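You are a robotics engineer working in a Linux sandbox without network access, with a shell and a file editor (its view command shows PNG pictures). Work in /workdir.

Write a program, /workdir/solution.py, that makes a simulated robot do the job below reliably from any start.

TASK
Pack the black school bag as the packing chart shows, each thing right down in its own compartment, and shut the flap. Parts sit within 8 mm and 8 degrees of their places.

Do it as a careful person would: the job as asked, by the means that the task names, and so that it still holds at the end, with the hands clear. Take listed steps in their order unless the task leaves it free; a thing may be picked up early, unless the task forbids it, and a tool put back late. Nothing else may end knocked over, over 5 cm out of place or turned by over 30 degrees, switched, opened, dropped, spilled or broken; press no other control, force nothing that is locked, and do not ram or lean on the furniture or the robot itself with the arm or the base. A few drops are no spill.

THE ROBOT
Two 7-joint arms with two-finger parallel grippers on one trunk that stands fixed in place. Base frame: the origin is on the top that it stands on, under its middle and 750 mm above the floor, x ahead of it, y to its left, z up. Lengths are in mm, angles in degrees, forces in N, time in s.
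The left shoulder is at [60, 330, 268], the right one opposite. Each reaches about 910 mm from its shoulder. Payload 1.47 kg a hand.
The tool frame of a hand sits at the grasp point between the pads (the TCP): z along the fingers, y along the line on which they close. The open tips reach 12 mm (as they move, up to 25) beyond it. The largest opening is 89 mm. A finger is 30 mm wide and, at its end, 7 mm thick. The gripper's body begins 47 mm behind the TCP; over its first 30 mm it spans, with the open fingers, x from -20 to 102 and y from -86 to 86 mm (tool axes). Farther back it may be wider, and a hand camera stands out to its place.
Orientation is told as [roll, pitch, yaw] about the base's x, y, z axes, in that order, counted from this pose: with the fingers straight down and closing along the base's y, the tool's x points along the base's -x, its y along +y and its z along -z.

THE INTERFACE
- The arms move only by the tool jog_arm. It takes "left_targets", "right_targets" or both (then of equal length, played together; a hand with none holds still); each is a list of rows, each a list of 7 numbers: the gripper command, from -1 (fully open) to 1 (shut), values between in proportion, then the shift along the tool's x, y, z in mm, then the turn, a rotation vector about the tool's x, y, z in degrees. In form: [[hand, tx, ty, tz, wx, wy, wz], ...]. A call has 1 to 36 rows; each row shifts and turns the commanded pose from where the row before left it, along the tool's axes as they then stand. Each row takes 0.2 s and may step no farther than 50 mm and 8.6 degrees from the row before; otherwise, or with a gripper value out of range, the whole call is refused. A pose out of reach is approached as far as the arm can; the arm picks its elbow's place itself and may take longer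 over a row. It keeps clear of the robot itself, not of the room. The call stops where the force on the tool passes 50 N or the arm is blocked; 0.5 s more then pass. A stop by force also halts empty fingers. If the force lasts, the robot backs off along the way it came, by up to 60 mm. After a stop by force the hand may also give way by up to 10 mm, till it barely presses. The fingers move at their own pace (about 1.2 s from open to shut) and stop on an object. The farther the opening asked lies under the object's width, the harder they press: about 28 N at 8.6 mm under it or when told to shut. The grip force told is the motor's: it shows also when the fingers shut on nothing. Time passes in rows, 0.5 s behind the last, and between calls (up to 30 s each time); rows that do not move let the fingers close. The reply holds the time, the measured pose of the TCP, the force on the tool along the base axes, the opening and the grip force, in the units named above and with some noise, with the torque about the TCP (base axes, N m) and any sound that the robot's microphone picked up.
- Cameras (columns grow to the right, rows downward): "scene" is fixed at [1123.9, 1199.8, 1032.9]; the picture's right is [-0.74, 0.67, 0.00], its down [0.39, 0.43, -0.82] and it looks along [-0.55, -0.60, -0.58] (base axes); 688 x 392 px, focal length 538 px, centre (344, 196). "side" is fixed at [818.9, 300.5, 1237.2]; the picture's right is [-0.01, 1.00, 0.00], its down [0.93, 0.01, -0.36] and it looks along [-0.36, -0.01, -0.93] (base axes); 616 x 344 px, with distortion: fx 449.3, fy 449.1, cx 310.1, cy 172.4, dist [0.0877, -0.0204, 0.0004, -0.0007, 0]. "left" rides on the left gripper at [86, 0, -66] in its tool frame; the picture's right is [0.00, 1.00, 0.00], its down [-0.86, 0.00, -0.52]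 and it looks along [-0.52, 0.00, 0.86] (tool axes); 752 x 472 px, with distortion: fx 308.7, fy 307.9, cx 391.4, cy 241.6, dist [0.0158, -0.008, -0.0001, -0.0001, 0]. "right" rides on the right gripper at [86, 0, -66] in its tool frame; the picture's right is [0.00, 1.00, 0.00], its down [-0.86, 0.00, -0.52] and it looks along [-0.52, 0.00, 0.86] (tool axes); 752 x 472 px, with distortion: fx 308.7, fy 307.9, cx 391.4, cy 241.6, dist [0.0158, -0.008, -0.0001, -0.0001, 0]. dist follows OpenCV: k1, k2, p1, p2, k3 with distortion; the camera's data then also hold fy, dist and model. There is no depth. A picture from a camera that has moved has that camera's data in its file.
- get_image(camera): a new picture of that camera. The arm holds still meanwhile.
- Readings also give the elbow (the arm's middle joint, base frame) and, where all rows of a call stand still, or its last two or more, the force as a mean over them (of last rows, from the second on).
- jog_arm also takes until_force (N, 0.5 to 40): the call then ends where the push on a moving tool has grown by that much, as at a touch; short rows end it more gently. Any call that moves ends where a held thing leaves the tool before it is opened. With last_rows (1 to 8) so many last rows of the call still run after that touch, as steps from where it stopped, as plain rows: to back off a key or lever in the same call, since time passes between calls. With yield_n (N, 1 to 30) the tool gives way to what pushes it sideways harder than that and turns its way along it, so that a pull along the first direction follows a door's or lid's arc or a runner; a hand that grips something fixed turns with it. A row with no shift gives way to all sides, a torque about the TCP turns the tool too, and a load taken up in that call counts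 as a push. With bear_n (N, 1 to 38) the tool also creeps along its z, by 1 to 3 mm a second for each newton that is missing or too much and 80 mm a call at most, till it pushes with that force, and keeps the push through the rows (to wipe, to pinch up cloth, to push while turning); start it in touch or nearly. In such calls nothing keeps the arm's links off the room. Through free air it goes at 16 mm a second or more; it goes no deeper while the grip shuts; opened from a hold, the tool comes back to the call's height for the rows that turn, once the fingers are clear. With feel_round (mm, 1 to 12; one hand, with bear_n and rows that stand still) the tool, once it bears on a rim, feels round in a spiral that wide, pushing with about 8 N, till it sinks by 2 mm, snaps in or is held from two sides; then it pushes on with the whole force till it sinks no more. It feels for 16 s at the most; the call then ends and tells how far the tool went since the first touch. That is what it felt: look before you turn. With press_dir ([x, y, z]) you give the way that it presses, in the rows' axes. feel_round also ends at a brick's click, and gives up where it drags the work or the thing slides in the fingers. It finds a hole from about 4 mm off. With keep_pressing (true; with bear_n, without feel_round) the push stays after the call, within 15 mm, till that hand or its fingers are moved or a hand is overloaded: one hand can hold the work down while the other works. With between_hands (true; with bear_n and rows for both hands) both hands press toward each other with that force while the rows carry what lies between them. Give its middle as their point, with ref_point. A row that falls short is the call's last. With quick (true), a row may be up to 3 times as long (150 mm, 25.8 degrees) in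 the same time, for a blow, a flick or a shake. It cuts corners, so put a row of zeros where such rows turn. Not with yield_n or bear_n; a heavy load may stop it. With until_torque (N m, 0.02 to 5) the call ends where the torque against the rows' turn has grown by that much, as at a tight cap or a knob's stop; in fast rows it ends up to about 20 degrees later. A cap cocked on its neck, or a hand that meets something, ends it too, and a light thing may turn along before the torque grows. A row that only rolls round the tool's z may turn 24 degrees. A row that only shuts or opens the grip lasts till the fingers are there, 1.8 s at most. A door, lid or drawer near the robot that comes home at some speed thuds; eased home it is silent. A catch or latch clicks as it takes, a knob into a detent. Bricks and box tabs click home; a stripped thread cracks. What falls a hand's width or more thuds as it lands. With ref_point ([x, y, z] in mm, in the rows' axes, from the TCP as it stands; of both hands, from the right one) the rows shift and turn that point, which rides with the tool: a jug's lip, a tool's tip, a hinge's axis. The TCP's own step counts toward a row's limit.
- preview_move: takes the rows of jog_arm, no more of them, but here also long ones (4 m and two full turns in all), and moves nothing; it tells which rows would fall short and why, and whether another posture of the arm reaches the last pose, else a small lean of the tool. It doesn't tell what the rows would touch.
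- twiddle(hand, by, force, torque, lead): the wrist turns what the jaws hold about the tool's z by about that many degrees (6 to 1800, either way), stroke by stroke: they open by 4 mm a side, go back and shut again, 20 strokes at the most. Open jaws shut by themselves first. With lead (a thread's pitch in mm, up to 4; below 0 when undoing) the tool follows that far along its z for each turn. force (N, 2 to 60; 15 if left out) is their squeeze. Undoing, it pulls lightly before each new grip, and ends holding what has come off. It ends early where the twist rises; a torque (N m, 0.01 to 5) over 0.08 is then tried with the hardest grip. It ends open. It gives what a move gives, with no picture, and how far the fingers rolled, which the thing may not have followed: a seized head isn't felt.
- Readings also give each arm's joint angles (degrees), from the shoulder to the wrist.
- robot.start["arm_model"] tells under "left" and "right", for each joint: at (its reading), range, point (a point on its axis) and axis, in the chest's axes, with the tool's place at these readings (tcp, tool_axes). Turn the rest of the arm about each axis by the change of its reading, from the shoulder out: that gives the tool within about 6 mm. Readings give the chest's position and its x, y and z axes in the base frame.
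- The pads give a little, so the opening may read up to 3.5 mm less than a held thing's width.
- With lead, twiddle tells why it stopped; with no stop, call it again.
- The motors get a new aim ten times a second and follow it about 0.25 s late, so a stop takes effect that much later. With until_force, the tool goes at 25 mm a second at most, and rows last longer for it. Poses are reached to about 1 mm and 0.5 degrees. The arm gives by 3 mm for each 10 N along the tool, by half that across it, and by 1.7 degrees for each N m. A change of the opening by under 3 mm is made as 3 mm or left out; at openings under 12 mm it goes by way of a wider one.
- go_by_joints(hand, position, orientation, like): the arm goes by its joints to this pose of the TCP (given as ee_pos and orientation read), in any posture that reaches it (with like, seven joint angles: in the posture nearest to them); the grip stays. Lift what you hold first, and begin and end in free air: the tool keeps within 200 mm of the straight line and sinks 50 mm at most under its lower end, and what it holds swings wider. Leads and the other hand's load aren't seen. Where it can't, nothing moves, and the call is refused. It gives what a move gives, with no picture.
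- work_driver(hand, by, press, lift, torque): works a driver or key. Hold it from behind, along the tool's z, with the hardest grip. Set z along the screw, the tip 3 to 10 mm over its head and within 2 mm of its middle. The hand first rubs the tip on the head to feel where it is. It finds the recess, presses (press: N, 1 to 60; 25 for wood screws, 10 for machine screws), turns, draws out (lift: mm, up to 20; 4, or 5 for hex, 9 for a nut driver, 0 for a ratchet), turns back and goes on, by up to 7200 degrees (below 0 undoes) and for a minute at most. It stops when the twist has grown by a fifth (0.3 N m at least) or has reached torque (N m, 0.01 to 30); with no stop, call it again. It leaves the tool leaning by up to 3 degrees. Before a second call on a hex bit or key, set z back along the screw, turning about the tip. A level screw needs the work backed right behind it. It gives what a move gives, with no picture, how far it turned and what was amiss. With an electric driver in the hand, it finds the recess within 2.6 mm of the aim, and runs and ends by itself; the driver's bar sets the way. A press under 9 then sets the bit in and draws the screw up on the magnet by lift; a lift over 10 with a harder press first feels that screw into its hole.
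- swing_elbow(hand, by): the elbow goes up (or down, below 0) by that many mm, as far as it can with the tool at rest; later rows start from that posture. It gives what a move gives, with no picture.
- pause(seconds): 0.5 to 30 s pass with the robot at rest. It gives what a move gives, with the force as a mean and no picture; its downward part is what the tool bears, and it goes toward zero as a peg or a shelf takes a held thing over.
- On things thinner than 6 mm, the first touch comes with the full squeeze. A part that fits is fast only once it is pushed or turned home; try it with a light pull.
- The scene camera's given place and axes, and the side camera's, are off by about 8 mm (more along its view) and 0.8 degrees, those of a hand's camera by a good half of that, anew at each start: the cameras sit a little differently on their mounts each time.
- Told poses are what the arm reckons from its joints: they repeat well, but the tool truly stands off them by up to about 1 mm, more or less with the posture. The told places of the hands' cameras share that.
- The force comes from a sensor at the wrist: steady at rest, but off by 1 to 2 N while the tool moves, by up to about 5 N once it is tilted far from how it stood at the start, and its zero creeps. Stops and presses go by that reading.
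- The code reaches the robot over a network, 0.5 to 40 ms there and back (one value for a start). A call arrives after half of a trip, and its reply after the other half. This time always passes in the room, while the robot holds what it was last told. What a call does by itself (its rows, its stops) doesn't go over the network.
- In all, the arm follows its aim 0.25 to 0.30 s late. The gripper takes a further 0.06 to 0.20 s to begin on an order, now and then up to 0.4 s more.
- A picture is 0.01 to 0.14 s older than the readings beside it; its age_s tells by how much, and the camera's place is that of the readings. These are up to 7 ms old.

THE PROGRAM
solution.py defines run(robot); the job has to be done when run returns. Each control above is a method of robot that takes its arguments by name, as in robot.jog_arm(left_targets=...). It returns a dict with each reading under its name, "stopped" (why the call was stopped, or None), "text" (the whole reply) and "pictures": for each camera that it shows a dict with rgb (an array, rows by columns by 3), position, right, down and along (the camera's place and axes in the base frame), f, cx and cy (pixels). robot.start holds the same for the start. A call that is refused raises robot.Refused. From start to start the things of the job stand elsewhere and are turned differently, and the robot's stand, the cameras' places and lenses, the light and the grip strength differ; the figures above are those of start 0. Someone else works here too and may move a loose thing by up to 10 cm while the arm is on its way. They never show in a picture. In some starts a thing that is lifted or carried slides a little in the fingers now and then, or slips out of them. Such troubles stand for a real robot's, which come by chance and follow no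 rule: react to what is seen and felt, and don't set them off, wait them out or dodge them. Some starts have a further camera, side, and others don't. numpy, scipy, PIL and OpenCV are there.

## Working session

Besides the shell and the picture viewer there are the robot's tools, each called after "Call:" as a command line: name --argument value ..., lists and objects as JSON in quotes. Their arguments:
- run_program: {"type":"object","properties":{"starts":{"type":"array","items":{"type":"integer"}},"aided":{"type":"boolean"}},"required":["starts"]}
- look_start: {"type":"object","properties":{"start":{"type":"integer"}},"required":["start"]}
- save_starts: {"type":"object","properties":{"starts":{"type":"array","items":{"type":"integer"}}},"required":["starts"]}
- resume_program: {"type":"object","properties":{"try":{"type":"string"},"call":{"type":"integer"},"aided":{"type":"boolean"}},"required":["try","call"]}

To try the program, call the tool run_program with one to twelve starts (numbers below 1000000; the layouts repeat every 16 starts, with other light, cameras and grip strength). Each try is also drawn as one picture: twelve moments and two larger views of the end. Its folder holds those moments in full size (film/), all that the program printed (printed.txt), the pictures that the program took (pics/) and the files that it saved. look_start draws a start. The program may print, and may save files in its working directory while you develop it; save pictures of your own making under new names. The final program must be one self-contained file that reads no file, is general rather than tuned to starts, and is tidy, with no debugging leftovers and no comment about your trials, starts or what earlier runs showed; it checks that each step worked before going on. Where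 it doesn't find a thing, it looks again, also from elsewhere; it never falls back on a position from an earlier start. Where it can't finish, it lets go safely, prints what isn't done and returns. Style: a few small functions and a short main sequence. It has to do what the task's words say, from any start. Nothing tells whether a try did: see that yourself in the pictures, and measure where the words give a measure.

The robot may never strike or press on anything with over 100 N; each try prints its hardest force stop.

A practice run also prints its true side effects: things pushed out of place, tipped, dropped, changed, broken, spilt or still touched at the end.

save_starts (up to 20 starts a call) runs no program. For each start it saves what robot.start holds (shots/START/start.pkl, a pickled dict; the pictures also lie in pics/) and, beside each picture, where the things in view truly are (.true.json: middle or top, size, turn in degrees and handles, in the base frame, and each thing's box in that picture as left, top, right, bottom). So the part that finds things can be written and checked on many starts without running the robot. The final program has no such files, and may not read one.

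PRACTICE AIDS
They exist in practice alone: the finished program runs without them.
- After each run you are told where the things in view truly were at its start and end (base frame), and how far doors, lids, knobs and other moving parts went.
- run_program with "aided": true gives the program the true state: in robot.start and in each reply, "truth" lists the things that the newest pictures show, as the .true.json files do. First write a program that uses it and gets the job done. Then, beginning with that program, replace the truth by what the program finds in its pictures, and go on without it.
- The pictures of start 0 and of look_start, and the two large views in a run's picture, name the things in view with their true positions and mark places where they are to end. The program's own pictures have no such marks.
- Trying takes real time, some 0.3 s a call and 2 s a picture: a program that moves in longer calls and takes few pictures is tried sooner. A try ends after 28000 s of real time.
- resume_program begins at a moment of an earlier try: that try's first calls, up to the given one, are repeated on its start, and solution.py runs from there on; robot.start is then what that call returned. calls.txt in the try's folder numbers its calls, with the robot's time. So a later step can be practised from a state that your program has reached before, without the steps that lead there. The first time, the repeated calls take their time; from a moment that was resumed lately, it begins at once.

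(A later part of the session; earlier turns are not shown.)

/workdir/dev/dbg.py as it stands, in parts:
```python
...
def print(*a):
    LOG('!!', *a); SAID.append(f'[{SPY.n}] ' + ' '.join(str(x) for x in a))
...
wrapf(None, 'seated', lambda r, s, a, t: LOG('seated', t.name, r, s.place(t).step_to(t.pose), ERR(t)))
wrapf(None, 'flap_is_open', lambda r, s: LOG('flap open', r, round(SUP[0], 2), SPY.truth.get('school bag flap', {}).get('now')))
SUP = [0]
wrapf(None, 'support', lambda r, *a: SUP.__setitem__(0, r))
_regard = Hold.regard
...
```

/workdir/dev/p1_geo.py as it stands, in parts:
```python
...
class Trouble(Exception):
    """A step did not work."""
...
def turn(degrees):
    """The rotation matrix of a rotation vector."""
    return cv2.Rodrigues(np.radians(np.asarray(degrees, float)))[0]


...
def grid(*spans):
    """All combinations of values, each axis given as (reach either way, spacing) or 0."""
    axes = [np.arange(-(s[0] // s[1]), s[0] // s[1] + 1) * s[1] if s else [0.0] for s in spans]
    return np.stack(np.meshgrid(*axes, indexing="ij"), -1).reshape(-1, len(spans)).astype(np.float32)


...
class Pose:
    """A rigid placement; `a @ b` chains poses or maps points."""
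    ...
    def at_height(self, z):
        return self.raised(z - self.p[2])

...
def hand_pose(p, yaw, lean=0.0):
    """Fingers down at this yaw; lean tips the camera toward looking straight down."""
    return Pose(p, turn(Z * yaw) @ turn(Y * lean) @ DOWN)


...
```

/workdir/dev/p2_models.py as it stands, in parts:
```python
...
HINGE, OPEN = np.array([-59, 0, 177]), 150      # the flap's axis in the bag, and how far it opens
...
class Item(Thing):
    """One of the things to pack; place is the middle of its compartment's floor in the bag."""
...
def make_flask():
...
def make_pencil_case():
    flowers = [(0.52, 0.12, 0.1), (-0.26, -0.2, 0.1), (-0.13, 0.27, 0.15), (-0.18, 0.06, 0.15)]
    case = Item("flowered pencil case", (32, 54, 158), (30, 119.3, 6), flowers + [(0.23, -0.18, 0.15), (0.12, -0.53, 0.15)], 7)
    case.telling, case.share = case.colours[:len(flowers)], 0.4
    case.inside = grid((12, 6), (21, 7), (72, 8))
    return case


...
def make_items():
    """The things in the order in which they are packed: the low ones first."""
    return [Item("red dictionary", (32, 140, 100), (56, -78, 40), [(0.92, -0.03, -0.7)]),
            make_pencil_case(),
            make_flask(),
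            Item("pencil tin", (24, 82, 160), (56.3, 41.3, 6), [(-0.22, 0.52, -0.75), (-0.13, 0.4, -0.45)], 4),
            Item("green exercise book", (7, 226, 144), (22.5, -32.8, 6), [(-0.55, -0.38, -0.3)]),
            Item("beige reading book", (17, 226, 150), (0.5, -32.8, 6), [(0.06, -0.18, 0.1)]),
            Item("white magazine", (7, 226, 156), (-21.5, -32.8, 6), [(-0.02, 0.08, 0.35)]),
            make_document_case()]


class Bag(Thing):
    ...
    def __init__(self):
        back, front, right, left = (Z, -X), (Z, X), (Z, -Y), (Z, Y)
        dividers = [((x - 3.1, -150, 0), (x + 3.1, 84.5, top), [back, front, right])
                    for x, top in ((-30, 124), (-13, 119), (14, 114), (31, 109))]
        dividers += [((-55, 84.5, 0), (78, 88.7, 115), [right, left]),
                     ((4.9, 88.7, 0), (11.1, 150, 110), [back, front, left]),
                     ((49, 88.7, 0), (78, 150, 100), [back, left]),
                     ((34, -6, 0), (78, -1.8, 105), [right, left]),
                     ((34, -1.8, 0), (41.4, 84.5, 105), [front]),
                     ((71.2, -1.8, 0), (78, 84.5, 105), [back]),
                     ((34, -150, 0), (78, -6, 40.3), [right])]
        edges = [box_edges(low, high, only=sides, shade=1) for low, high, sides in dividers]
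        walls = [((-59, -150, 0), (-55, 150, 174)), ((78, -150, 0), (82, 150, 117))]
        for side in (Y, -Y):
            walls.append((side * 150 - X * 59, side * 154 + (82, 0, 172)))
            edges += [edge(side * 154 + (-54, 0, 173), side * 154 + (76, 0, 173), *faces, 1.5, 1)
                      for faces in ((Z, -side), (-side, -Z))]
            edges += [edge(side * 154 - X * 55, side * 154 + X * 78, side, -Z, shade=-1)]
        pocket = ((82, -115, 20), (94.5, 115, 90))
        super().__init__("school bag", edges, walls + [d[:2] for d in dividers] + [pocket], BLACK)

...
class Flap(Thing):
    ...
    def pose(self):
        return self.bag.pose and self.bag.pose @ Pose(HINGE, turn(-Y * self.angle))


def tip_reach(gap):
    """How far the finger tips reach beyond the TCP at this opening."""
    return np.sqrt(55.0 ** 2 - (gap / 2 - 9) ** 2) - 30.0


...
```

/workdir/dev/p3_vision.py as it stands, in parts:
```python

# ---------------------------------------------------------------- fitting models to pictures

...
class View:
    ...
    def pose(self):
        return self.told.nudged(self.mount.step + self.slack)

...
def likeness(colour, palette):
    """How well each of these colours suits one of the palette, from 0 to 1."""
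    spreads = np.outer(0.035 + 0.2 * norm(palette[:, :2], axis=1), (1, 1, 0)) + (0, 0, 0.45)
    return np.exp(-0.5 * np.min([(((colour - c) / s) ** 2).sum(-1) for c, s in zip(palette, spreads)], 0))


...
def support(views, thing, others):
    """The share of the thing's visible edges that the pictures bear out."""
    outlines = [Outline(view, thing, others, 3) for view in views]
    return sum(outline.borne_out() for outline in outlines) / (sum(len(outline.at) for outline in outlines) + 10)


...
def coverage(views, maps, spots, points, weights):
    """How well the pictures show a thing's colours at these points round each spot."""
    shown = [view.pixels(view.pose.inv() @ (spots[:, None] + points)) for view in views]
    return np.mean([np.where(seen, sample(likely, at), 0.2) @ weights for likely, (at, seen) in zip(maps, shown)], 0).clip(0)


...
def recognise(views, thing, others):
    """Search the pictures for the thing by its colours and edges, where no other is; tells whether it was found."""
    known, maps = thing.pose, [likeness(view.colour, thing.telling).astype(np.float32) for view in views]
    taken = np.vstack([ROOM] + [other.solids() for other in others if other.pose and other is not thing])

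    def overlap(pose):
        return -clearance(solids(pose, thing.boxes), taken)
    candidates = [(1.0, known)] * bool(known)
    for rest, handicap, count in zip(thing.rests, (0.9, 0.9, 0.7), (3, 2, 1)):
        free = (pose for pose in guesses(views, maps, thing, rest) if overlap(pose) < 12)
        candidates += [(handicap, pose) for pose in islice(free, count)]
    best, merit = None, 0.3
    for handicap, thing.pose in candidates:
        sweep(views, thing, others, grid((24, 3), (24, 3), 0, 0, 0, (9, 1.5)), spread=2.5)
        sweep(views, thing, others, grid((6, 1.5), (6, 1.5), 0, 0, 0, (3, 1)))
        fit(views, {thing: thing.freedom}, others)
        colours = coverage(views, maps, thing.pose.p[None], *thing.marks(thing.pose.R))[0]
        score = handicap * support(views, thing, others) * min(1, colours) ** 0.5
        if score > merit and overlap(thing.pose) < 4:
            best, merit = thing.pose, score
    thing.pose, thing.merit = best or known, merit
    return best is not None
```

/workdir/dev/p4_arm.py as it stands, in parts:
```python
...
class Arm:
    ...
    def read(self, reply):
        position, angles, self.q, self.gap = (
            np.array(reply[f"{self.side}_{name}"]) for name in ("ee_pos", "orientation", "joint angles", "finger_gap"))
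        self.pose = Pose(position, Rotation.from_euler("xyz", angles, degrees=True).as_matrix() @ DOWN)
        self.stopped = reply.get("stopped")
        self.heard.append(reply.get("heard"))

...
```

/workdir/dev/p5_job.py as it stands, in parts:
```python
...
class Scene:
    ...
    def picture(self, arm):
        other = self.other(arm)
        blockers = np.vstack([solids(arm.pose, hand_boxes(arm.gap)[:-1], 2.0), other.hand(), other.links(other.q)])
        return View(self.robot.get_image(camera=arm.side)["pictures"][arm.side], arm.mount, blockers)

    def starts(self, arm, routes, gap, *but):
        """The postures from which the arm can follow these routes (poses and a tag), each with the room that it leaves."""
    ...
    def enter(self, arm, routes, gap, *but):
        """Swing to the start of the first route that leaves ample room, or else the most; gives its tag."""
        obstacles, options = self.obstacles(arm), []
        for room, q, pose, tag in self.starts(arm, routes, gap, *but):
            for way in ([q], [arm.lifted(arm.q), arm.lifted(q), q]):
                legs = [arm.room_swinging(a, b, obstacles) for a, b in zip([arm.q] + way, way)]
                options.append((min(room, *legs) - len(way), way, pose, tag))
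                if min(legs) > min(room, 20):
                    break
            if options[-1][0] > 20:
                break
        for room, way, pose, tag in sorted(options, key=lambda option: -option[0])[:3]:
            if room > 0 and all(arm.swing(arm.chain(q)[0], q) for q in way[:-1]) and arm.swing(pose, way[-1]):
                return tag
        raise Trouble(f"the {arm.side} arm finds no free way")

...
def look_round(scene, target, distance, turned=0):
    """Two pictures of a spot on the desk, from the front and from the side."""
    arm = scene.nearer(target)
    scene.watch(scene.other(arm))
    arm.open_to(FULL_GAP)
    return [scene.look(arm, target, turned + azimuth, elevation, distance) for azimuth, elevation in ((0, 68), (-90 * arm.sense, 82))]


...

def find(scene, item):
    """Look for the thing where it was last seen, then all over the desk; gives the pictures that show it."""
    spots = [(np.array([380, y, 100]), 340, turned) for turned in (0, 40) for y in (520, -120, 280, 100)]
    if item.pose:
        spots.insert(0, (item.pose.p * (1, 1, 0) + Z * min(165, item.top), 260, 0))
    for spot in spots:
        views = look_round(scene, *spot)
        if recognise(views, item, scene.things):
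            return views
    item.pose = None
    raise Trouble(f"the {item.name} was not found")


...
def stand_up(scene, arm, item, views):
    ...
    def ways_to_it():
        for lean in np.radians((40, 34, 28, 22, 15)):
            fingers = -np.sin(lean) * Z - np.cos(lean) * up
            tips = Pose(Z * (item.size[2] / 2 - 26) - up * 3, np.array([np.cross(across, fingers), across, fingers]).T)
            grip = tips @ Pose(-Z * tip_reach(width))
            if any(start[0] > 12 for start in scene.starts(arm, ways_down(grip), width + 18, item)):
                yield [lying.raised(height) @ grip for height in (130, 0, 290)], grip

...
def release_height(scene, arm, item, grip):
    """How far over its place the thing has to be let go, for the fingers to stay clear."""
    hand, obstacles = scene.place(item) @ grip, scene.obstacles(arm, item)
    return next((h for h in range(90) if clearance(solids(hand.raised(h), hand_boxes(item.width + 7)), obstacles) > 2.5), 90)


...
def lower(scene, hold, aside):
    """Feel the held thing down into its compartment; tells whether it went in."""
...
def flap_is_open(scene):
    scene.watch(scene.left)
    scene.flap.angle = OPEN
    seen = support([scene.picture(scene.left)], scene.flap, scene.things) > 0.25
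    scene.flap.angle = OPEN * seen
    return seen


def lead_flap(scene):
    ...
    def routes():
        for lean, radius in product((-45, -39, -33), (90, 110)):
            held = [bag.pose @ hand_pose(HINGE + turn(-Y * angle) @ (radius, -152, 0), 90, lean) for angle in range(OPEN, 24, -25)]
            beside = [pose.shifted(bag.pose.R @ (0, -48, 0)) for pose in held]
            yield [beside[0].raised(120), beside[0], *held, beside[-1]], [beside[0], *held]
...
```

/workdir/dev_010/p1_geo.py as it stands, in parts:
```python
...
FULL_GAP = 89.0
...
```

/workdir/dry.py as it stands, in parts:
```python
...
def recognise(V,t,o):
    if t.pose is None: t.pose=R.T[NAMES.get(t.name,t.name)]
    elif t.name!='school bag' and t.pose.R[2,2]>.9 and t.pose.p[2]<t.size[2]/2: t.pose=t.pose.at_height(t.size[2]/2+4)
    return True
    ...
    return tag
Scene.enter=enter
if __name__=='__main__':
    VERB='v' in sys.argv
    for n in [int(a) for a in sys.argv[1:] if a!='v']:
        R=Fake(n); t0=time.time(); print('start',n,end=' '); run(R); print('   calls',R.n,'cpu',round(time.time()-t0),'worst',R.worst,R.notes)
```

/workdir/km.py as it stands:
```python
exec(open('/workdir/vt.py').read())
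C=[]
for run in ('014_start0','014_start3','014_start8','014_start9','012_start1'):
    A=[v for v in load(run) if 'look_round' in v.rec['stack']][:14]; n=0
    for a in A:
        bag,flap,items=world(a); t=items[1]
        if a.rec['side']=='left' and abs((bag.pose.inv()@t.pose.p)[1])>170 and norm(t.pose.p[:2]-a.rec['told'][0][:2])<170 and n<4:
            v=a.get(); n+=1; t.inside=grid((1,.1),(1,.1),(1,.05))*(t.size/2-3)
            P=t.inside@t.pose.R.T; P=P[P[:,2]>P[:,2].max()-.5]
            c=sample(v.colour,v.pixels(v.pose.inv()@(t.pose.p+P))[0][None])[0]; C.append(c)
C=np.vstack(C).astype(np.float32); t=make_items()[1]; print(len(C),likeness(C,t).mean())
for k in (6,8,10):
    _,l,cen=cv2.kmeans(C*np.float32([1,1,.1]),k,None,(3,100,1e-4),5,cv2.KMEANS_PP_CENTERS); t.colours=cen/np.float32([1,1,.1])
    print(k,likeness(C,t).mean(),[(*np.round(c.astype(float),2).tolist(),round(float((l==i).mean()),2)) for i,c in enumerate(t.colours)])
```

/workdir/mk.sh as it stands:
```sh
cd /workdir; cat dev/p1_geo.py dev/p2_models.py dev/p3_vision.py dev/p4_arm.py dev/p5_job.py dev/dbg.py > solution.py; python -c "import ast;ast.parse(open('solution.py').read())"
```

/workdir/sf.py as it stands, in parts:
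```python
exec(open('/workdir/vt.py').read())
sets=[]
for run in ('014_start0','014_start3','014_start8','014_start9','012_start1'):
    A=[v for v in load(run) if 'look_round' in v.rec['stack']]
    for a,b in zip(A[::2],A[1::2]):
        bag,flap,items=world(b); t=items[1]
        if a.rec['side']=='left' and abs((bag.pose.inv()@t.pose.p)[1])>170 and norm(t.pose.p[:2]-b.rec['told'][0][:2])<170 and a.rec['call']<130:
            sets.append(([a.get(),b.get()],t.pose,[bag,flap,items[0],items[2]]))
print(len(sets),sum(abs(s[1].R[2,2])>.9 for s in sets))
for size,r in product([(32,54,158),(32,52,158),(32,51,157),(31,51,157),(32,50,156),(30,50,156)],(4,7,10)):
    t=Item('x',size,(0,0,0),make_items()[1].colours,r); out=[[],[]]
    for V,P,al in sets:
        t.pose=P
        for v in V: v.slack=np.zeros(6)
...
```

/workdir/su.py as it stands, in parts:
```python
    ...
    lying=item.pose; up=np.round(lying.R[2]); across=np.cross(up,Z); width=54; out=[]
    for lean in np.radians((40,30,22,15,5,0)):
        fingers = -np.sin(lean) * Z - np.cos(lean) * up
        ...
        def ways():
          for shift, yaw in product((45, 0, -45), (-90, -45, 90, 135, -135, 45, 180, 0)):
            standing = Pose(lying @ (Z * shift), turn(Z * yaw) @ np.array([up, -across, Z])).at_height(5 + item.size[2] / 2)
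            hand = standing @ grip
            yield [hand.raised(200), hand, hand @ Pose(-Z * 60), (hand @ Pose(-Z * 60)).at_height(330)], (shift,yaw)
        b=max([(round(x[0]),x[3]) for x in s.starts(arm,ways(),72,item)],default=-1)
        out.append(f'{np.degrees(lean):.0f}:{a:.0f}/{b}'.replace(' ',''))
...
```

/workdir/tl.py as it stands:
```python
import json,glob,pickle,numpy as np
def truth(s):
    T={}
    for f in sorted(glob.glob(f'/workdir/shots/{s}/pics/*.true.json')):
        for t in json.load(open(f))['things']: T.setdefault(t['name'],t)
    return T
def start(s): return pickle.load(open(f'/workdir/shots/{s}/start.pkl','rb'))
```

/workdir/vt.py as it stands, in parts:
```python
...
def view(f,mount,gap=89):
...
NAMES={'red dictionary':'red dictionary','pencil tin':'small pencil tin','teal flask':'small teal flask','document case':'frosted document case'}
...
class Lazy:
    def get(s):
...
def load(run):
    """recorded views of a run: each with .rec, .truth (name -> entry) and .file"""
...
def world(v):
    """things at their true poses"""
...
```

```bash
cd /workdir && python - <<'EOF'
p='dev/p5_job.py'; s=open(p).read()
s=s.replace('''    for side in (Y, -Y):
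        views = look_round(scene, scene.bag.pose.p + 320 * side + (40, 0, 100), 330)
        for item in scene.items:
            item.pose or recognise(views, item, scene.things)
''','''    for turned, side in product((0, 40), (Y, -Y)):
        if not all(item.pose for item in scene.items):
            views = look_round(scene, scene.bag.pose.p + 320 * side + (40, 0, 100), 330, turned)
            for item in scene.items:
                item.pose or recognise(views, item, scene.things)
''')
a=s.index('def find(scene'); b=s.index('# ------',a)
s=s[:a]+'''def find(scene, item):
    """Look for the thing where it was last seen, then all over the desk; gives close pictures of it."""
    for turned, y in [(0, None), *product((0, 40), (520, -120, 280, 100))]:
        if item.pose if y is None else recognise(look_round(scene, np.array([380, y, 100]), 340, turned), item, scene.things):
            views = look_round(scene, item.pose.at_height(min(165, item.top)).p, 260, turned)
            if recognise(views, item, scene.things):
                return views
    item.pose = None
    raise Trouble(f"the {item.name} was not found")


'''+s[b:]
s=s.replace('(40, 34, 28, 22, 15)','(22, 18, 15, 12, 28, 34)')
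s=s.replace('min(legs) > min(room, 20)','min(legs) > min(room, 28)').replace('options[-1][0] > 20','options[-1][0] > 26')
s=s.replace('''    scene.flap.angle = OPEN
    seen = support([scene.picture(scene.left)], scene.flap, scene.things) > 0.25
    scene.flap.angle = OPEN * seen
    return seen
''','''    view, flap = scene.picture(scene.left), scene.flap
    flap.angle = OPEN
    seen = coverage([view], [likeness(view.colour, flap.colours)], flap.pose.p[None], *flap.marks(flap.pose.R))[0] > 0.4
    flap.angle = OPEN * seen
    return seen
''')
s=s.replace('''        for lean, radius in product((-45, -39, -33), (90, 110)):
            held = [bag.pose @ hand_pose(HINGE + turn(-Y * angle) @ (radius, -152, 0), 90, lean) for angle in range(OPEN, 24, -25)]
''','''        for lean, radius in product((-45, -39, -33, -28), (80, 70)):
            corners = [HINGE + turn(-Y * angle) @ (radius, -145, 0) - 3 * Z for angle in range(OPEN, 29, -20)]
            held = [bag.pose @ hand_pose(corner, 90, lean) @ Pose((15, 0, -tip_reach(FULL_GAP))) for corner in corners]
''')
s=s.replace('(0, -48, 0)','(0, -35, 0)')
open(p,'w').write(s)
p='dev/p2_models.py'; s=open(p).read()
s=s.replace('''        return self.bag.pose and self.bag.pose @ Pose(HINGE, turn(-Y * self.angle))
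''','''        return self.bag.pose and self.bag.pose @ Pose(HINGE, turn(-Y * self.angle))

    def marks(self, R):
        points = grid((20, 20), (120, 30), 0) + (115, 0, 0)
        return points @ R.T, np.full(len(points), 1 / len(points))
''')
open(p,'w').write(s)
p='dev/p3_vision.py'; s=open(p).read()
s=s.replace('for c, s in zip(palette, spreads)], 0))','for c, s in zip(palette, spreads)], 0)).astype(np.float32)').replace('thing.telling).astype(np.float32) for','thing.telling) for')
open(p,'w').write(s)
p='dev/dbg.py'; s=open(p).read()
s=s.replace("round(SUP[0], 2), SPY.truth.get('school bag flap'","COV[0].round(2).tolist(), SPY.truth.get('school bag flap'")
s=s.replace("SUP = [0]\n","SUP, COV = [0], [0]\nwrapf(None, 'coverage', lambda r, *a: COV.__setitem__(0, r))\n")
open(p,'w').write(s)
s=open('dry.py').read()
s=s.replace("    if t.pose is None: t.pose=R.T[NAMES.get(t.name,t.name)]\n","    if t.pose is None: t.pose=R.T[NAMES.get(t.name,t.name)]@Pose(R=turn(Z*25*getattr(t,'round',0)))\n")
s=s.replace("Scene.enter=enter\n","Scene.enter=enter\n_L=lower\ndef lower(s,h,a):\n    print(h.item.name[:2],release_height(s,h.arm,h.item,h.grip),end=' '); return _L(s,h,a)\n")
open('dry.py','w').write(s)
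EOF
cat > fl3.py <<'EOF'
exec(open('/workdir/vt.py').read())
for run in sys.argv[1:]:
    for a in [v for v in load(run) if 'flap_is_open' in v.rec['stack'] or 'shut_flap' in v.rec['stack']]:
        v=a.get(); bag,flap,items=world(a)
        print(run,a.rec['call'],a.rec['side'],a.truth['school bag flap']['now'],coverage([v],[likeness(v.colour,flap.colours)],flap.pose.p[None],*flap.marks(flap.pose.R)))
EOF
python fl3.py 014_start3 014_start8 014_start9 010_start3 010_start6 010_start7 | paste - - ; cat dall.sh; sh dall.sh . | cut -c1-200
```

```text
014_start3 308 left 150.0 [0.89]	014_start3 315 left 150.0 [0.85]
014_start3 316 left 150.0 [0.86]	014_start3 323 left 150.0 [0.86]
014_start8 312 left 150.0 [0.85]	014_start8 313 left 150.0 [0.82]
014_start9 287 left 150.0 [0.85]	014_start9 294 left 150.0 [0.83]
014_start9 295 left 150.0 [0.86]	014_start9 302 left 150.0 [0.87]
010_start3 271 left 150.0 [0.88]	010_start3 278 left -0.0 [0.14]
010_start6 288 left 150.0 [0.66]	010_start7 311 left 150.0 [0.79]
010_start7 318 left -0.0 [0.14]	
export OMP_NUM_THREADS=1
timeout 560 python dry.py 0 1 3 4 5 6 7 8 v > /tmp/dA.txt 2>&1 &
timeout 560 python dry.py 9 10 11 12 13 14 15 v > /tmp/dB.txt 2>&1; wait
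grep -E "$1|calls|Not|pack:|Error" /tmp/dA.txt /tmp/dB.txt -h | sed 's/array//g; s/  */ /g' | cut -c1-130
start 0 pick left routes 1 swings 1 q [ 19. -40. -43. 144. -28. 70. 84.] t 0.1
re 0 face left routes 30 swings 1 q [ 49. -28. -67. 128. -28. 69. -2.] t 15.4
 stand_up left routes 1 swings 1 q [ -5. 9. -39. 118. 23. 72. -144.] t 0.3
 stand_up left routes 2 swings 3 q [ 20. 17. -26. 97. -46. 112. -53.] t 0.1
 pick left routes 1 swings 1 q [ 30. -21. -54. 120. -17. 73. -152.] t 0.3
fl 0 pick left routes 7 swings 1 q [ -21. -30. -31. 133. -2. 78. -111.] t 1.3
te 41 pick right routes 3 swings 1 q [ 22. -6. 1. 117. 15. 65. -74.] t 0.4
pe 0 pick right routes 1 swings 1 q [ 33. -9. -0. 120. -0. 69. -58.] t 0.0
gr 5 pick right routes 1 swings 1 q [ 36. -17. -0. 127. -0. 70. -55.] t 0.1
be 17 pick right routes 1 swings 1 q [ 41. -25. -0. 133. -0. 72. -50.] t 0.1
wh 17 pick right routes 1 swings 1 q [ 46. -32. -0. 137. -0. 75. -45.] t 0.1
do 37 lead_flap right routes 7 swings 1 q [ 34. -40. 21. 139. 35. 59. 131.] t 1.3
 press_flap right routes 1 swings 1 q [ 55. 25. 0. 70. -0. 85. 146.] t 0.0
Done.
 calls 196 cpu 22 worst (7, 'left', ([ -9., 25., -34., 123., 36., 58., -156.]), ['feel', 'take', 'stand_up', 'pack']) []
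start 1 pick left routes 1 swings 1 q [ -3. -27. -23. 142. -11. 63. 75.] t 0.1
re 0 face left routes 30 swings 1 q [ 51. -18. -70. 124. -19. 65. 6.] t 13.9
 stand_up left routes 3 swings 1 q [ 21. 21. -68. 114. 36. 78. -149.] t 2.1
 stand_up left routes 4 swings 1 q [ 38. 12. -107. 120. 69. 105. 54.] t 0.2
 pick left routes 1 swings 1 q [ -5. -9. -23. 117. -4. 71. 18.] t 0.0
fl 0 pick left routes 8 swings 1 q [ 42. -61. -48. 135. -52. 103. 126.] t 1.1
te 41 pick right routes 3 swings 1 q [ 19. -12. 1. 124. 14. 62. -64.] t 0.3
pe 0 pick right routes 1 swings 1 q [ 30. -13. -0. 124. -0. 69. -48.] t 0.0
gr 5 pick right routes 1 swings 1 q [ 35. -19. -0. 129. -0. 70. -43.] t 0.0
be 17 pick right routes 1 swings 1 q [ 41. -26. -0. 133. -0. 72. -37.] t 0.0
wh 17 face right routes 30 swings 1 q [ 45. -28. 0. 124. 1. 85. 45.] t 10.8
 pick right routes 10 swings 1 q [-10. -55. 35. 144. 41. 81. 110.] t 0.7
do 40 lead_flap right routes 8 swings 3 q [ 34. -43. 20. 142. 35. 59. 131.] t 1.0
 press_flap right routes 1 swings 1 q [ 55. 20. -0. 77. 0. 83. 147.] t 0.0
Done.
 calls 195 cpu 32 worst (6, 'left', ([ 10., 36., -54., 119., 51., 67., -162.]), ['feel', 'take', 'stand_up', 'pack']) []
start 3 pick left routes 1 swings 1 q [-32. -27. 0. 144. 0. 63. 65.] t 0.0
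re 0 face left routes 30 swings 1 q [-27. -8. -0. 128. -1. 62. -27.] t 10.6
 stand_up left routes 1 swings 1 q [ -21. 8. -25. 118. 21. 70. -139.] t 0.1
 stand_up left routes 2 swings 3 q [ -7. 15. 3. 97. -51. 115. -51.] t 0.1
 pick left routes 1 swings 1 q [ 41. -27. -63. 119. -25. 76. -149.] t 0.3
fl 0 pick left routes 2 swings 1 q [ 12. -50. -45. 136. -33. 85. 15.] t 0.2
te 32 pick right routes 3 swings 1 q [ 20. -5. 1. 115. 15. 68. -84.] t 0.3
pe 0 pick right routes 1 swings 1 q [ 30. -10. 0. 122. -0. 69. -69.] t 0.0
gr 5 pick right routes 1 swings 1 q [ 32. -19. 0. 129. -0. 70. -67.] t 0.1
be 17 pick right routes 1 swings 1 q [ 36. -28. 0. 135. -0. 73. -63.] t 0.1
wh 17 pick right routes 1 swings 1 q [ 90. -48. -35. 139. -26. 85. -32.] t 0.2
do 37 lead_flap right routes 8 swings 1 q [ 34. -42. 21. 142. 34. 58. 134.] t 1.0
 press_flap right routes 1 swings 1 q [ 53. 21. -0. 75. 0. 83. 148.] t 0.0
Done.
 calls 196 cpu 15 worst (7, 'left', ([-32., -27., 0., 144., 0., 63., 65.]), ['enter', 'enter', 'pick', 'pack']) []
start 4 face right routes 21 swings 1 q [ 90. 36. -56. 43. 23. 111. 82.] t 2.0
 pick left routes 1 swings 1 q [ 20. -34. -44. 141. -25. 67. 82.] t 0.1
re 0 face left routes 30 swings 1 q [ 37. -11. -59. 125. -10. 63. -2.] t 7.6
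pack: the left arm finds no free way
pack: the left arm finds no free way
pack: the left arm finds no free way
 pick left routes 10 swings 1 q [ 7. -21. -43. 122. -16. 88. -4.] t 0.9
te 36 pick right routes 3 swings 1 q [ 17. -11. 1. 122. 15. 64. -72.] t 0.4
pe 0 pick right routes 1 swings 1 q [ 28. -13. 0. 124. 0. 69. -57.] t 0.0
gr 5 pick right routes 3 swings 1 q [ 23. -28. 1. 138. 14. 63. -66.] t 0.6
be 21 pick right routes 10 swings 1 q [ 3. -40. 20. 143. 27. 71. 107.] t 0.9
wh 21 pick right routes 10 swings 1 q [ 9. -49. 19. 147. 27. 75. 111.] t 0.5
do 40 pack: the left arm finds no free way
pack: the left arm finds no free way
pack: the left arm finds no free way
Not done: the flap is open, and not packed are: flowered pencil case
 calls 167 cpu 31 worst (11, 'left', ([ 1., -6., -24., 125., -4., 62., -22.]), ['enter', 'enter', 'face', 'look']) []
start 5 face left routes 30 swings 1 q [ 27. -34. -15. 113. 8. 93. -65.] t 7.6
 face right routes 3 swings 1 q [27. 19. -0. 77. 41. 95. 77.] t 0.1
 pick left routes 1 swings 1 q [ -3. -28. -22. 143. -11. 63. 71.] t 0.0
re 0 face left routes 30 swings 1 q [ 27. -11. -48. 126. -10. 63. -15.] t 9.3
pack: the left arm finds no free way
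pack: the left arm finds no free way
pack: the left arm finds no free way
 pick left routes 8 swings 1 q [ 42. -62. -48. 135. -53. 102. 122.] t 0.9
te 41 pick right routes 3 swings 1 q [ 17. -9. 1. 119. 15. 65. -77.] t 0.3
pe 0 pick right routes 1 swings 1 q [ 27. -12. -0. 123. 0. 69. -62.] t 0.0
gr 5 pick right routes 1 swings 1 q [ 31. -21. -0. 130. 0. 71. -58.] t 0.0
be 17 pick right routes 1 swings 1 q [ 35. -29. -0. 136. 0. 73. -54.] t 0.0
wh 17 pick right routes 1 swings 1 q [ 66. -39. -19. 140. -12. 78. -36.] t 0.1
do 37 face right routes 3 swings 1 q [27. 19. -0. 77. 41. 95. 77.] t 0.1
 stand_up left routes 1 swings 1 q [ -2. 12. -40. 115. 25. 73. -144.] t 0.5
 stand_up left routes 12 swings 1 q [ 16. -34. -62. 133. 43. 67. 74.] t 0.5
 pick left routes 3 swings 1 q [ 5. -25. -22. 135. -19. 57. 38.] t 0.5
fl 0 lead_flap right routes 4 swings 1 q [-17. -52. 34. 141. 65. 92. 81.] t 0.7
 press_flap right routes 1 swings 1 q [ 53. 23. -0. 73. -0. 84. 131.] t 0.0
Done.
 calls 204 cpu 31 worst (7, 'left', ([ -7., -42., -17., 135., -23., 82., 72.]), ['enter', 'enter', 'face', 'look']) [('short', 'le
start 6 pick left routes 1 swings 1 q [ -6. -29. -22. 144. -12. 64. 78.] t 0.0
re 0 face left routes 30 swings 1 q [ 49. -24. -68. 126. -25. 67. -7.] t 8.9
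 stand_up left routes 2 swings 1 q [ 7. 7. -50. 121. 22. 67. -137.] t 0.3
 stand_up left routes 2 swings 3 q [ 19. 19. -26. 97. -48. 112. -54.] t 0.1
 pick left routes 1 swings 1 q [ 42. -27. -63. 118. -25. 76. -148.] t 0.2
fl 0 pick left routes 8 swings 1 q [ 39. -64. -46. 136. -52. 106. 130.] t 0.9
te 41 pick right routes 3 swings 1 q [ 19. -6. 1. 116. 15. 67. -81.] t 0.3
pe 0 pick right routes 1 swings 1 q [ 29. -11. -0. 122. -0. 69. -67.] t 0.1
gr 5 pick right routes 1 swings 1 q [ 32. -19. -0. 129. -0. 70. -64.] t 0.0
be 17 pick right routes 1 swings 1 q [ 36. -28. -0. 135. -0. 73. -60.] t 0.0
wh 17 pick right routes 1 swings 1 q [ 66. -39. -19. 140. -12. 78. -43.] t 0.1
do 37 lead_flap right routes 8 swings 1 q [ 33. -44. 20. 142. 36. 61. 129.] t 1.7
 press_flap right routes 1 swings 1 q [ 55. 20. 0. 77. -0. 83. 146.] t 0.0
Done.
 calls 196 cpu 15 worst (6, 'left', ([ 17., 41., -21., 94., -36., 100., -39.]), ['set_down', 'stand_up', 'pack', 'attempt']) []
start 7 pick left routes 1 swings 1 q [ -3. -28. -23. 143. -11. 64. 76.] t 0.0
re 0 face left routes 30 swings 1 q [ 51. -20. -69. 125. -21. 66. 7.] t 10.2
 stand_up left routes 1 swings 1 q [ 8. 13. -52. 116. 28. 73. -143.] t 0.2
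 stand_up left routes 2 swings 3 q [ 20. 21. -27. 92. -44. 112. -55.] t 0.1
 pick left routes 1 swings 1 q [ 45. -24. -65. 117. -23. 75. -147.] t 0.4
fl 0 pick left routes 8 swings 1 q [ 29. -51. -44. 137. -45. 93. 119.] t 1.1
te 41 pick right routes 3 swings 1 q [ 22. -5. 1. 115. 15. 68. -85.] t 0.4
pe 0 pick right routes 1 swings 1 q [ 32. -11. 0. 122. -0. 69. -71.] t 0.0
gr 5 pick right routes 1 swings 1 q [ 34. -20. 0. 129. -0. 70. -69.] t 0.1
be 17 pick right routes 1 swings 1 q [ 37. -29. 0. 136. -0. 73. -66.] t 0.0
wh 17 pick right routes 1 swings 1 q [ 91. -49. -35. 139. -26. 85. -34.] t 0.2
do 37 lead_flap right routes 8 swings 1 q [ 32. -42. 21. 141. 36. 60. 128.] t 1.4
 press_flap right routes 1 swings 1 q [ 54. 22. -0. 75. 0. 84. 145.] t 0.0
Done.
 calls 196 cpu 16 worst (9, 'left', ([-20., -16., -1., 119., -12., 73., 73.]), ['enter', 'enter', 'face', 'look']) []
start 8 pick left routes 1 swings 1 q [ -5. -26. -23. 142. -11. 63. 68.] t 0.0
re 0 face left routes 30 swings 1 q [ 37. -12. -59. 125. -12. 63. -0.] t 13.0
 stand_up left routes 1 swings 1 q [ -16. 12. -26. 113. 22. 73. -143.] t 0.1
 stand_up left routes 18 swings 1 q [ 5. 21. 4. 88. -44. 126. -44.] t 0.9
 pick left routes 1 swings 1 q [ 31. -22. -43. 124. -16. 73. -140.] t 0.1
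fl 0 pick left routes 8 swings 1 q [ 15. -42. -39. 137. -39. 82. 104.] t 1.1
te 41 pick right routes 3 swings 1 q [ 16. -17. 1. 128. 14. 64. -70.] t 0.4
pe 0 pick right routes 1 swings 1 q [ 28. -19. -0. 130. 0. 69. -53.] t 0.0
gr 5 pick right routes 1 swings 1 q [ 33. -26. -0. 135. 0. 72. -48.] t 0.1
be 17 pick right routes 1 swings 1 q [ 39. -34. -0. 139. 0. 75. -42.] t 0.1
wh 17 pick right routes 4 swings 1 q [ 53. -28. -0. 133. -7. 88. 153.] t 1.0
do 40 lead_flap right routes 8 swings 1 q [ 25. -46. 20. 143. 38. 67. 119.] t 1.0
 press_flap right routes 1 swings 1 q [ 52. 18. 0. 80. -0. 82. 141.] t 0.0
Done.
 calls 194 cpu 20 worst (13, 'left', ([-19., -27., -19., 122., -10., 85., -36.]), ['enter', 'enter', 'face', 'look']) []
start 9 face right routes 30 swings 1 q [65. 30. 0. 53. -8. 98. 90.] t 2.8
 face right routes 30 swings 1 q [ 30. 1. 26. 106. 9. 58. -32.] t 15.9
 pick left routes 1 swings 1 q [ -6. -27. -22. 142. -11. 63. 66.] t 0.1
re 0 face left routes 30 swings 1 q [ 37. -14. -58. 126. -14. 64. -14.] t 14.9
 stand_up left routes 3 swings 1 q [ 8. 17. -54. 113. 29. 77. -150.] t 2.6
 stand_up left routes 24 swings 1 q [ 24. 20. -27. 92. -42. 116. -53.] t 0.7
 pick left routes 1 swings 1 q [ 24. -18. -44. 122. -13. 72. -150.] t 0.1
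fl 0 pick left routes 7 swings 1 q [ -7. -29. -41. 129. -6. 78. -110.] t 0.8
te 41 pick right routes 3 swings 1 q [ 21. -4. 1. 115. 15. 67. -83.] t 0.3
pe 0 pick right routes 1 swings 1 q [ 31. -9. -0. 121. -0. 69. -68.] t 0.0
gr 5 face right routes 30 swings 1 q [ 32. -16. 0. 115. 1. 82. 32.] t 9.7
 pick right routes 3 swings 1 q [ 24. -22. 1. 133. 15. 66. -80.] t 0.8
be 21 face right routes 30 swings 1 q [ 35. -24. 0. 121. 1. 84. 35.] t 8.6
 pick right routes 6 swings 1 q [ 51. -34. -19. 140. 2. 66. 115.] t 0.1
wh 21 pick right routes 10 swings 1 q [ 5. -45. 19. 144. 28. 78. 94.] t 0.6
do 40 lead_flap right routes 8 swings 1 q [ 77. -39. -8. 143. 3. 48. 164.] t 1.1
 press_flap right routes 1 swings 1 q [ 55. 21. -0. 76. 0. 83. 151.] t 0.0
Done.
 calls 194 cpu 61 worst (3, 'left', ([ 1., 32., -45., 117., 43., 64., -162.]), ['__init__', 'take', 'stand_up', 'pack']) [('short'
start 10 pick left routes 1 swings 1 q [-29. -25. -0. 142. -0. 62. 58.] t 0.0
re 0 face left routes 30 swings 1 q [-23. -6. -0. 126. -1. 62. -23.] t 9.9
 stand_up left routes 1 swings 1 q [ -15. 11. -26. 114. 22. 73. -143.] t 0.1
 stand_up left routes 2 swings 3 q [ 21. 22. -28. 90. -43. 113. -56.] t 0.1
 pick left routes 1 swings 1 q [ 46. -23. -65. 117. -21. 74. -147.] t 0.4
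fl 0 pick left routes 2 swings 1 q [ 5. -37. -39. 134. -23. 77. -1.] t 0.2
te 32 pick right routes 3 swings 1 q [ 19. -10. 1. 120. 15. 64. -74.] t 0.4
pe 0 pick right routes 1 swings 1 q [ 30. -12. 0. 123. 0. 69. -58.] t 0.1
gr 5 pick right routes 1 swings 1 q [ 34. -20. 0. 130. 0. 70. -54.] t 0.0
be 17 pick right routes 1 swings 1 q [ 39. -28. 0. 135. 0. 73. -49.] t 0.0
wh 17 pick right routes 1 swings 1 q [ 45. -35. 0. 139. 0. 76. -43.] t 0.1
do 37 lead_flap right routes 8 swings 1 q [ 36. -45. 20. 144. 33. 58. 138.] t 0.9
 press_flap right routes 1 swings 1 q [ 53. 17. -0. 81. 0. 82. 150.] t 0.0
Done.
 calls 196 cpu 14 worst (10, 'left', ([-29., -25., -0., 142., -0., 62., 58.]), ['enter', 'enter', 'pick', 'pack']) []
start 11 pick left routes 1 swings 1 q [ -4. -28. -22. 143. -12. 64. 66.] t 0.1
re 0 face left routes 30 swings 1 q [ 52. -24. -68. 126. -24. 67. -3.] t 9.3
 stand_up left routes 3 swings 1 q [ 23. 23. -69. 113. 35. 80. -156.] t 2.0
 stand_up left routes 24 swings 1 q [ 39. 25. -44. 92. -36. 114. -56.] t 0.7
 pick left routes 1 swings 1 q [ 26. -19. -44. 123. -14. 72. -146.] t 0.1
fl 0 pick left routes 10 swings 1 q [ 9. -22. -43. 123. -17. 88. -7.] t 1.4
te 36 pick right routes 3 swings 1 q [ 20. -6. 1. 116. 15. 67. -80.] t 0.6
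pe 0 pick right routes 1 swings 1 q [ 30. -10. -0. 122. -0. 69. -65.] t 0.1
gr 5 pick right routes 1 swings 1 q [ 33. -19. -0. 129. -0. 70. -62.] t 0.1
be 17 pick right routes 1 swings 1 q [ 37. -28. -0. 135. -0. 73. -58.] t 0.1
wh 17 face right routes 30 swings 1 q [ 39. -33. 0. 127. 1. 87. 39.] t 11.6
 pick right routes 10 swings 1 q [ 80. -56. -34. 146. -20. 74. 145.] t 1.2
do 40 lead_flap right routes 8 swings 1 q [ 38. -46. 20. 144. 33. 58. 138.] t 0.8
 press_flap right routes 1 swings 1 q [ 55. 17. 0. 82. 0. 82. 150.] t 0.0
Done.
 calls 194 cpu 31 worst (3, 'left', ([ 13., 38., -56., 117., 49., 69., -167.]), ['feel', 'take', 'stand_up', 'pack']) []
start 12 face right routes 3 swings 1 q [27. 24. -1. 70. 41. 97. 77.] t 0.1
 pick left routes 1 swings 1 q [ -5. -25. -23. 141. -11. 63. 73.] t 0.0
re 0 face left routes 30 swings 1 q [ 36. -10. -59. 124. -10. 63. -18.] t 11.5
 stand_up left routes 1 swings 1 q [ 7. 17. -54. 113. 30. 75. -146.] t 0.4
 stand_up left routes 24 swings 1 q [ 36. 2. -102. 117. 63. 98. 57.] t 1.3
 pick left routes 3 swings 1 q [ -5. -19. -23. 131. -14. 54. 25.] t 0.5
fl 0 pick left routes 8 swings 1 q [-10. -33. -21. 138. -26. 75. 98.] t 0.9
te 41 pick right routes 3 swings 1 q [ 15. -13. 1. 124. 14. 63. -69.] t 0.4
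pe 0 pick right routes 1 swings 1 q [ 27. -14. -0. 125. 0. 69. -53.] t 0.1
gr 5 pick right routes 1 swings 1 q [ 31. -22. -0. 131. 0. 71. -49.] t 0.1
be 17 pick right routes 1 swings 1 q [ 37. -29. -0. 136. 0. 73. -43.] t 0.1
wh 17 pick right routes 1 swings 1 q [ 43. -35. -0. 139. 0. 76. -37.] t 0.1
do 37 lead_flap right routes 1 swings 1 q [-22. -50. 35. 142. 70. 95. 76.] t 0.4
 press_flap right routes 1 swings 1 q [ 52. 27. 0. 67. -0. 86. 129.] t 0.0
Done.
 calls 193 cpu 18 worst (9, 'left', ([-17., -32., -1., 140., -13., 69., 77.]), ['enter', 'enter', 'face', 'look']) []
start 13 face left routes 30 swings 1 q [ 2. -32. -0. 112. 18. 96. -76.] t 11.8
 pick left routes 1 swings 1 q [-29. -26. -0. 144. -0. 63. 57.] t 0.1
re 0 face left routes 30 swings 1 q [ 2. -9. -24. 128. -5. 62. -20.] t 9.9
 stand_up left routes 1 swings 1 q [ -15. 10. -26. 115. 21. 73. -144.] t 0.1
 stand_up left routes 2 swings 3 q [ -4. 19. 3. 91. -50. 119. -50.] t 0.1
 pick left routes 1 swings 1 q [ 33. -18. -55. 119. -15. 72. -152.] t 0.3
fl 0 pick left routes 2 swings 1 q [ 16. -46. -46. 134. -31. 83. 6.] t 0.2
te 32 pick right routes 3 swings 1 q [ 21. -3. 1. 113. 15. 70. -89.] t 0.3
pe 0 pick right routes 1 swings 1 q [ 30. -10. 0. 121. 0. 69. -75.] t 0.0
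gr 5 pick right routes 1 swings 1 q [ 32. -19. 0. 129. 0. 70. -74.] t 0.0
be 17 pick right routes 1 swings 1 q [ 34. -28. 0. 135. 0. 73. -71.] t 0.1
wh 17 pick right routes 1 swings 1 q [ 88. -49. -35. 139. -26. 85. -41.] t 0.2
do 37 lead_flap right routes 7 swings 1 q [ 29. -40. 21. 139. 36. 62. 124.] t 1.3
 press_flap right routes 1 swings 1 q [ 53. 25. -0. 69. -0. 85. 143.] t 0.0
Done.
 calls 196 cpu 26 worst (11, 'left', ([-34., -40., -0., 136., -10., 77., 58.]), ['enter', 'enter', 'face', 'look']) []
start 14 face right routes 3 swings 1 q [26. 26. -1. 67. 41. 98. 78.] t 0.1
 pick left routes 1 swings 1 q [ -7. -27. -22. 143. -11. 63. 64.] t 0.0
re 0 face left routes 30 swings 1 q [ 25. -12. -48. 127. -11. 63. -17.] t 10.9
 stand_up left routes 1 swings 1 q [ -17. 12. -26. 113. 21. 74. -146.] t 0.1
 stand_up left routes 18 swings 1 q [ 4. 18. 4. 91. -44. 125. -44.] t 1.0
 pick left routes 1 swings 1 q [ 29. -24. -43. 126. -17. 73. -141.] t 0.2
fl 0 pick left routes 8 swings 1 q [-13. -34. -21. 139. -27. 72. 88.] t 1.0
te 41 pick right routes 3 swings 1 q [ 17. -9. 1. 120. 15. 66. -78.] t 0.3
pe 0 pick right routes 1 swings 1 q [ 28. -13. 0. 124. -0. 69. -62.] t 0.1
gr 5 pick right routes 1 swings 1 q [ 31. -21. 0. 131. -0. 71. -59.] t 0.1
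be 17 pick right routes 1 swings 1 q [ 36. -30. 0. 136. -0. 73. -54.] t 0.1
wh 17 pick right routes 1 swings 1 q [ 91. -49. -35. 139. -26. 85. -21.] t 0.2
do 37 lead_flap right routes 1 swings 1 q [ 3. -39. 21. 142. 60. 78. 82.] t 0.1
 press_flap right routes 1 swings 1 q [ 51. 28. -0. 65. 0. 87. 128.] t 0.0
Done.
 calls 194 cpu 16 worst (9, 'left', ([ 6., 39., 5., 90., -37., 111., -28.]), ['set_down', 'stand_up', 'pack', 'attempt']) []
start 15 pick left routes 1 swings 1 q [-30. -24. 0. 142. -0. 62. 61.] t 0.0
re 0 face left routes 30 swings 1 q [-24. -5. -0. 125. -1. 62. -24.] t 11.0
 stand_up left routes 1 swings 1 q [ -16. 12. -26. 113. 22. 73. -142.] t 0.1
 stand_up left routes 2 swings 3 q [ -5. 20. 3. 89. -51. 118. -51.] t 0.1
 pick left routes 1 swings 1 q [ 44. -20. -66. 116. -19. 74. -150.] t 0.4
fl 0 pick left routes 2 swings 1 q [-21. -29. -21. 135. -10. 73. -11.] t 0.2
te 32 pick right routes 3 swings 1 q [ 16. -10. 1. 121. 15. 65. -76.] t 0.5
pe 0 pick right routes 1 swings 1 q [ 27. -13. 0. 125. -0. 69. -60.] t 0.0
gr 5 pick right routes 1 swings 1 q [ 31. -22. 0. 131. -0. 71. -56.] t 0.1
be 17 pick right routes 1 swings 1 q [ 35. -30. 0. 136. -0. 73. -52.] t 0.0
wh 17 pick right routes 10 swings 1 q [ -9. -49. 35. 139. 26. 85. 106.] t 0.9
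do 37 lead_flap right routes 8 swings 3 q [ 37. -40. 21. 141. 31. 54. 141.] t 1.1
 press_flap right routes 1 swings 1 q [ 53. 22. 0. 75. -0. 84. 151.] t 0.0
Done.
 calls 198 cpu 17 worst (6, 'left', ([ -3., 41., 5., 88., -45., 108., -33.]), ['set_down', 'stand_up', 'pack', 'attempt']) []
```

```bash
cd /workdir && python - <<'EOF'
s=open('su.py').read()
s=s.replace("(40,30,22,15,5,0)","(12,8,3)")
s=s.replace("for shift, yaw in product((45, 0, -45), (-90, -45, 90, 135, -135, 45, 180, 0)):","for back, shift, yaw in product((0,80),(45, -45), np.arange(-180,180,22.5)):")
s=s.replace("lying @ (Z * shift),","lying @ (Z * shift)-X*back,").replace("(shift,yaw)","(back,shift,int(yaw))")
s=s.replace("b=max([(round(x[0]),x[3]) for x in s.starts(arm,ways(),72,item)],default=-1)","d={}\n        for x in s.starts(arm,ways(),72,item): d[x[3]]=max(d.get(x[3],0),round(x[0]))\n        b=sorted([(v,*k) for k,v in d.items()],reverse=True)[:6]")
open('su2.py','w').write(s)
EOF
(OMP_NUM_THREADS=1 python su2.py 4 > /tmp/a.txt & OMP_NUM_THREADS=1 python su2.py 9 > /tmp/b.txt; wait); cat /tmp/a.txt /tmp/b.txt; python - <<'EOF'
import tl
for n in (4,9): print({k:(v['centre'],v.get('size')) for k,v in tl.truth(n).items() if 'tray' in k or 'dict' in k or 'flow' in k or 'flask' in k})
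EOF
```

```text
4 [306. 202.] -12 [440. 509.] 12:6/[(36,0,45,-67),(5,80,-45,112),(4,0,-45,135)] 8:60/[(17,0,45,-67)] 3:60/[]
9 [332. 223.] -6 [430. 513.] 12:44/[(29,80,45,-45),(27,0,45,-67)] 8:60/[(24,0,45,-67),(22,80,45,-45)] 3:60/[(22,0,45,-67),(14,80,45,-45)]
{'red dictionary': ([360.0, 500.0, 54.0], [140.0, 32.0, 100.0]), 'small teal flask': ([295.0, 573.0, 82.0], [55.0, 55.0, 156.0]), 'flowered pencil case': ([440.0, 509.0, 20.0], [54.0, 32.0, 158.0])}
{'red dictionary': ([350.0, 507.0, 54.0], [140.0, 32.0, 100.0]), 'small teal flask': ([287.0, 582.0, 82.0], [55.0, 55.0, 156.0]), 'flowered pencil case': ([430.0, 513.0, 20.0], [54.0, 32.0, 158.0]), 'school things tray': ([365.0, 521.0, 6.0], [220.0, 250.0, 11.0])}
```

```bash
cd /workdir && python - <<'EOF'
p='dev/p5_job.py'; s=open(p).read()
s=s.replace('(22, 18, 15, 12, 28, 34)','(22, 18, 14, 10, 7, 30)')
s=s.replace('(-90, -45, 90, 135, -135, 45, 180, 0)','(-45, -60, 135, -70, 120, -90, 90, -135, 45, 180, 0)')
s=s.replace('for angle in range(OPEN, 29, -20)]','for angle in np.linspace(OPEN + 7, 30, 7)]')
open(p,'w').write(s)
p='dev/p2_models.py'; s=open(p).read()
s=s.replace('''    """The things in the order in which they are packed: the low ones first."""
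    return [Item("red dictionary", (32, 140, 100), (56, -78, 40), [(0.92, -0.03, -0.7)]),
            make_pencil_case(),
            make_flask(),
''','''    """The things in the order in which they are packed, so that none is in the way of the fingers later."""
    return [make_flask(),
            Item("red dictionary", (32, 140, 100), (56, -78, 40), [(0.92, -0.03, -0.7)]),
            make_pencil_case(),
''')
open(p,'w').write(s)
s=open('dry.py').read()
s=s.replace("print('   calls',R.n,'cpu',round(time.time()-t0),'worst',R.worst,R.notes)","print('   calls',R.n,'cpu',round(time.time()-t0),'worst',R.worst[0],R.worst[3][:3],[(n[1],n[2],n[3]) for n in R.notes])")
open('dry.py','w').write(s)
EOF
sed -i 's/items\[1\]/items[2]/' sf.py km.py
cat > dall.sh <<'EOF'
export OMP_NUM_THREADS=1
timeout 560 python dry.py 0 1 3 4 5 6 7 8 > /tmp/dA.txt 2>&1 &
timeout 560 python dry.py 9 10 11 12 13 14 15 > /tmp/dB.txt 2>&1; wait
cat /tmp/dA.txt /tmp/dB.txt | tr '\n' ' ' | sed 's/start/\n/g; s/array//g; s/  */ /g' | tr -d "'" | cut -c1-230
EOF
sh dall.sh
```

```text
 0 te 41 re 0 fl 0 pe 0 gr 5 be 17 wh 17 do 37 Done. calls 194 cpu 16 worst 7 [feel, take, stand_up] [] 
 1 te 41 re 0 fl 0 pe 0 gr 5 be 17 wh 17 do 40 Done. calls 195 cpu 26 worst 9 [feel, take, stand_up] [] 
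 3 te 32 re 0 fl 0 pe 0 gr 5 be 17 wh 17 do 37 Done. calls 194 cpu 13 worst 7 [enter, enter, pick] [] 
 4 te 36 re 0 fl 0 pe 0 gr 5 be 21 wh 21 do 40 Done. calls 193 cpu 16 worst 3 [set_down, stand_up, pack] [] 
 5 te 41 re 0 fl 0 pe 0 gr 5 be 17 wh 17 do 37 Done. calls 193 cpu 20 worst 7 [enter, enter, face] [(left, ([ 6., -17., 0., 117., 0., 80., -174.]), [rise, survey, attempt])] 
 6 te 41 re 0 fl 0 pe 0 gr 5 be 17 wh 17 do 37 Done. calls 194 cpu 12 worst 6 [set_down, stand_up, pack] [] 
 7 te 41 re 0 fl 0 pe 0 gr 5 be 17 wh 17 do 37 Done. calls 194 cpu 12 worst 9 [enter, enter, face] [] 
 8 te 41 re 0 fl 0 pe 0 gr 5 be 17 wh 17 do 40 Done. calls 194 cpu 13 worst 9 [set_down, stand_up, pack] [] 
 9 te 41 re 0 fl 0 pe 0 gr 5 be 21 wh 21 do 40 Done. calls 193 cpu 46 worst 9 [enter, enter, face] [(right, ([ -19., 42., 51., 38., -33., 109., -169.]), [rise, survey, attempt])] 
 10 te 32 re 0 fl 0 pe 0 gr 5 be 17 wh 17 do 37 Done. calls 194 cpu 12 worst 10 [enter, enter, pick] [] 
 11 te 36 re 0 fl 0 pe 0 gr 5 be 17 wh 17 do 40 Done. calls 193 cpu 21 worst 9 [enter, enter, face] [] 
 12 te 41 re 0 fl 0 pe 0 gr 5 be 17 wh 17 do 37 Done. calls 193 cpu 13 worst 9 [enter, enter, face] [] 
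 13 te 32 re 0 fl 0 pe 0 gr 5 be 17 wh 17 do 37 Done. calls 194 cpu 21 worst 11 [enter, enter, face] [] 
 14 te 41 re 0 fl 0 pe 0 gr 5 be 17 wh 17 do 37 Done. calls 194 cpu 12 worst 6 [set_down, stand_up, pack] [] 
 15 te 32 re 0 fl 0 pe 0 gr 5 be 17 wh 17 do 37 Done. calls 196 cpu 12 worst 6 [set_down, stand_up, pack] [] 
```

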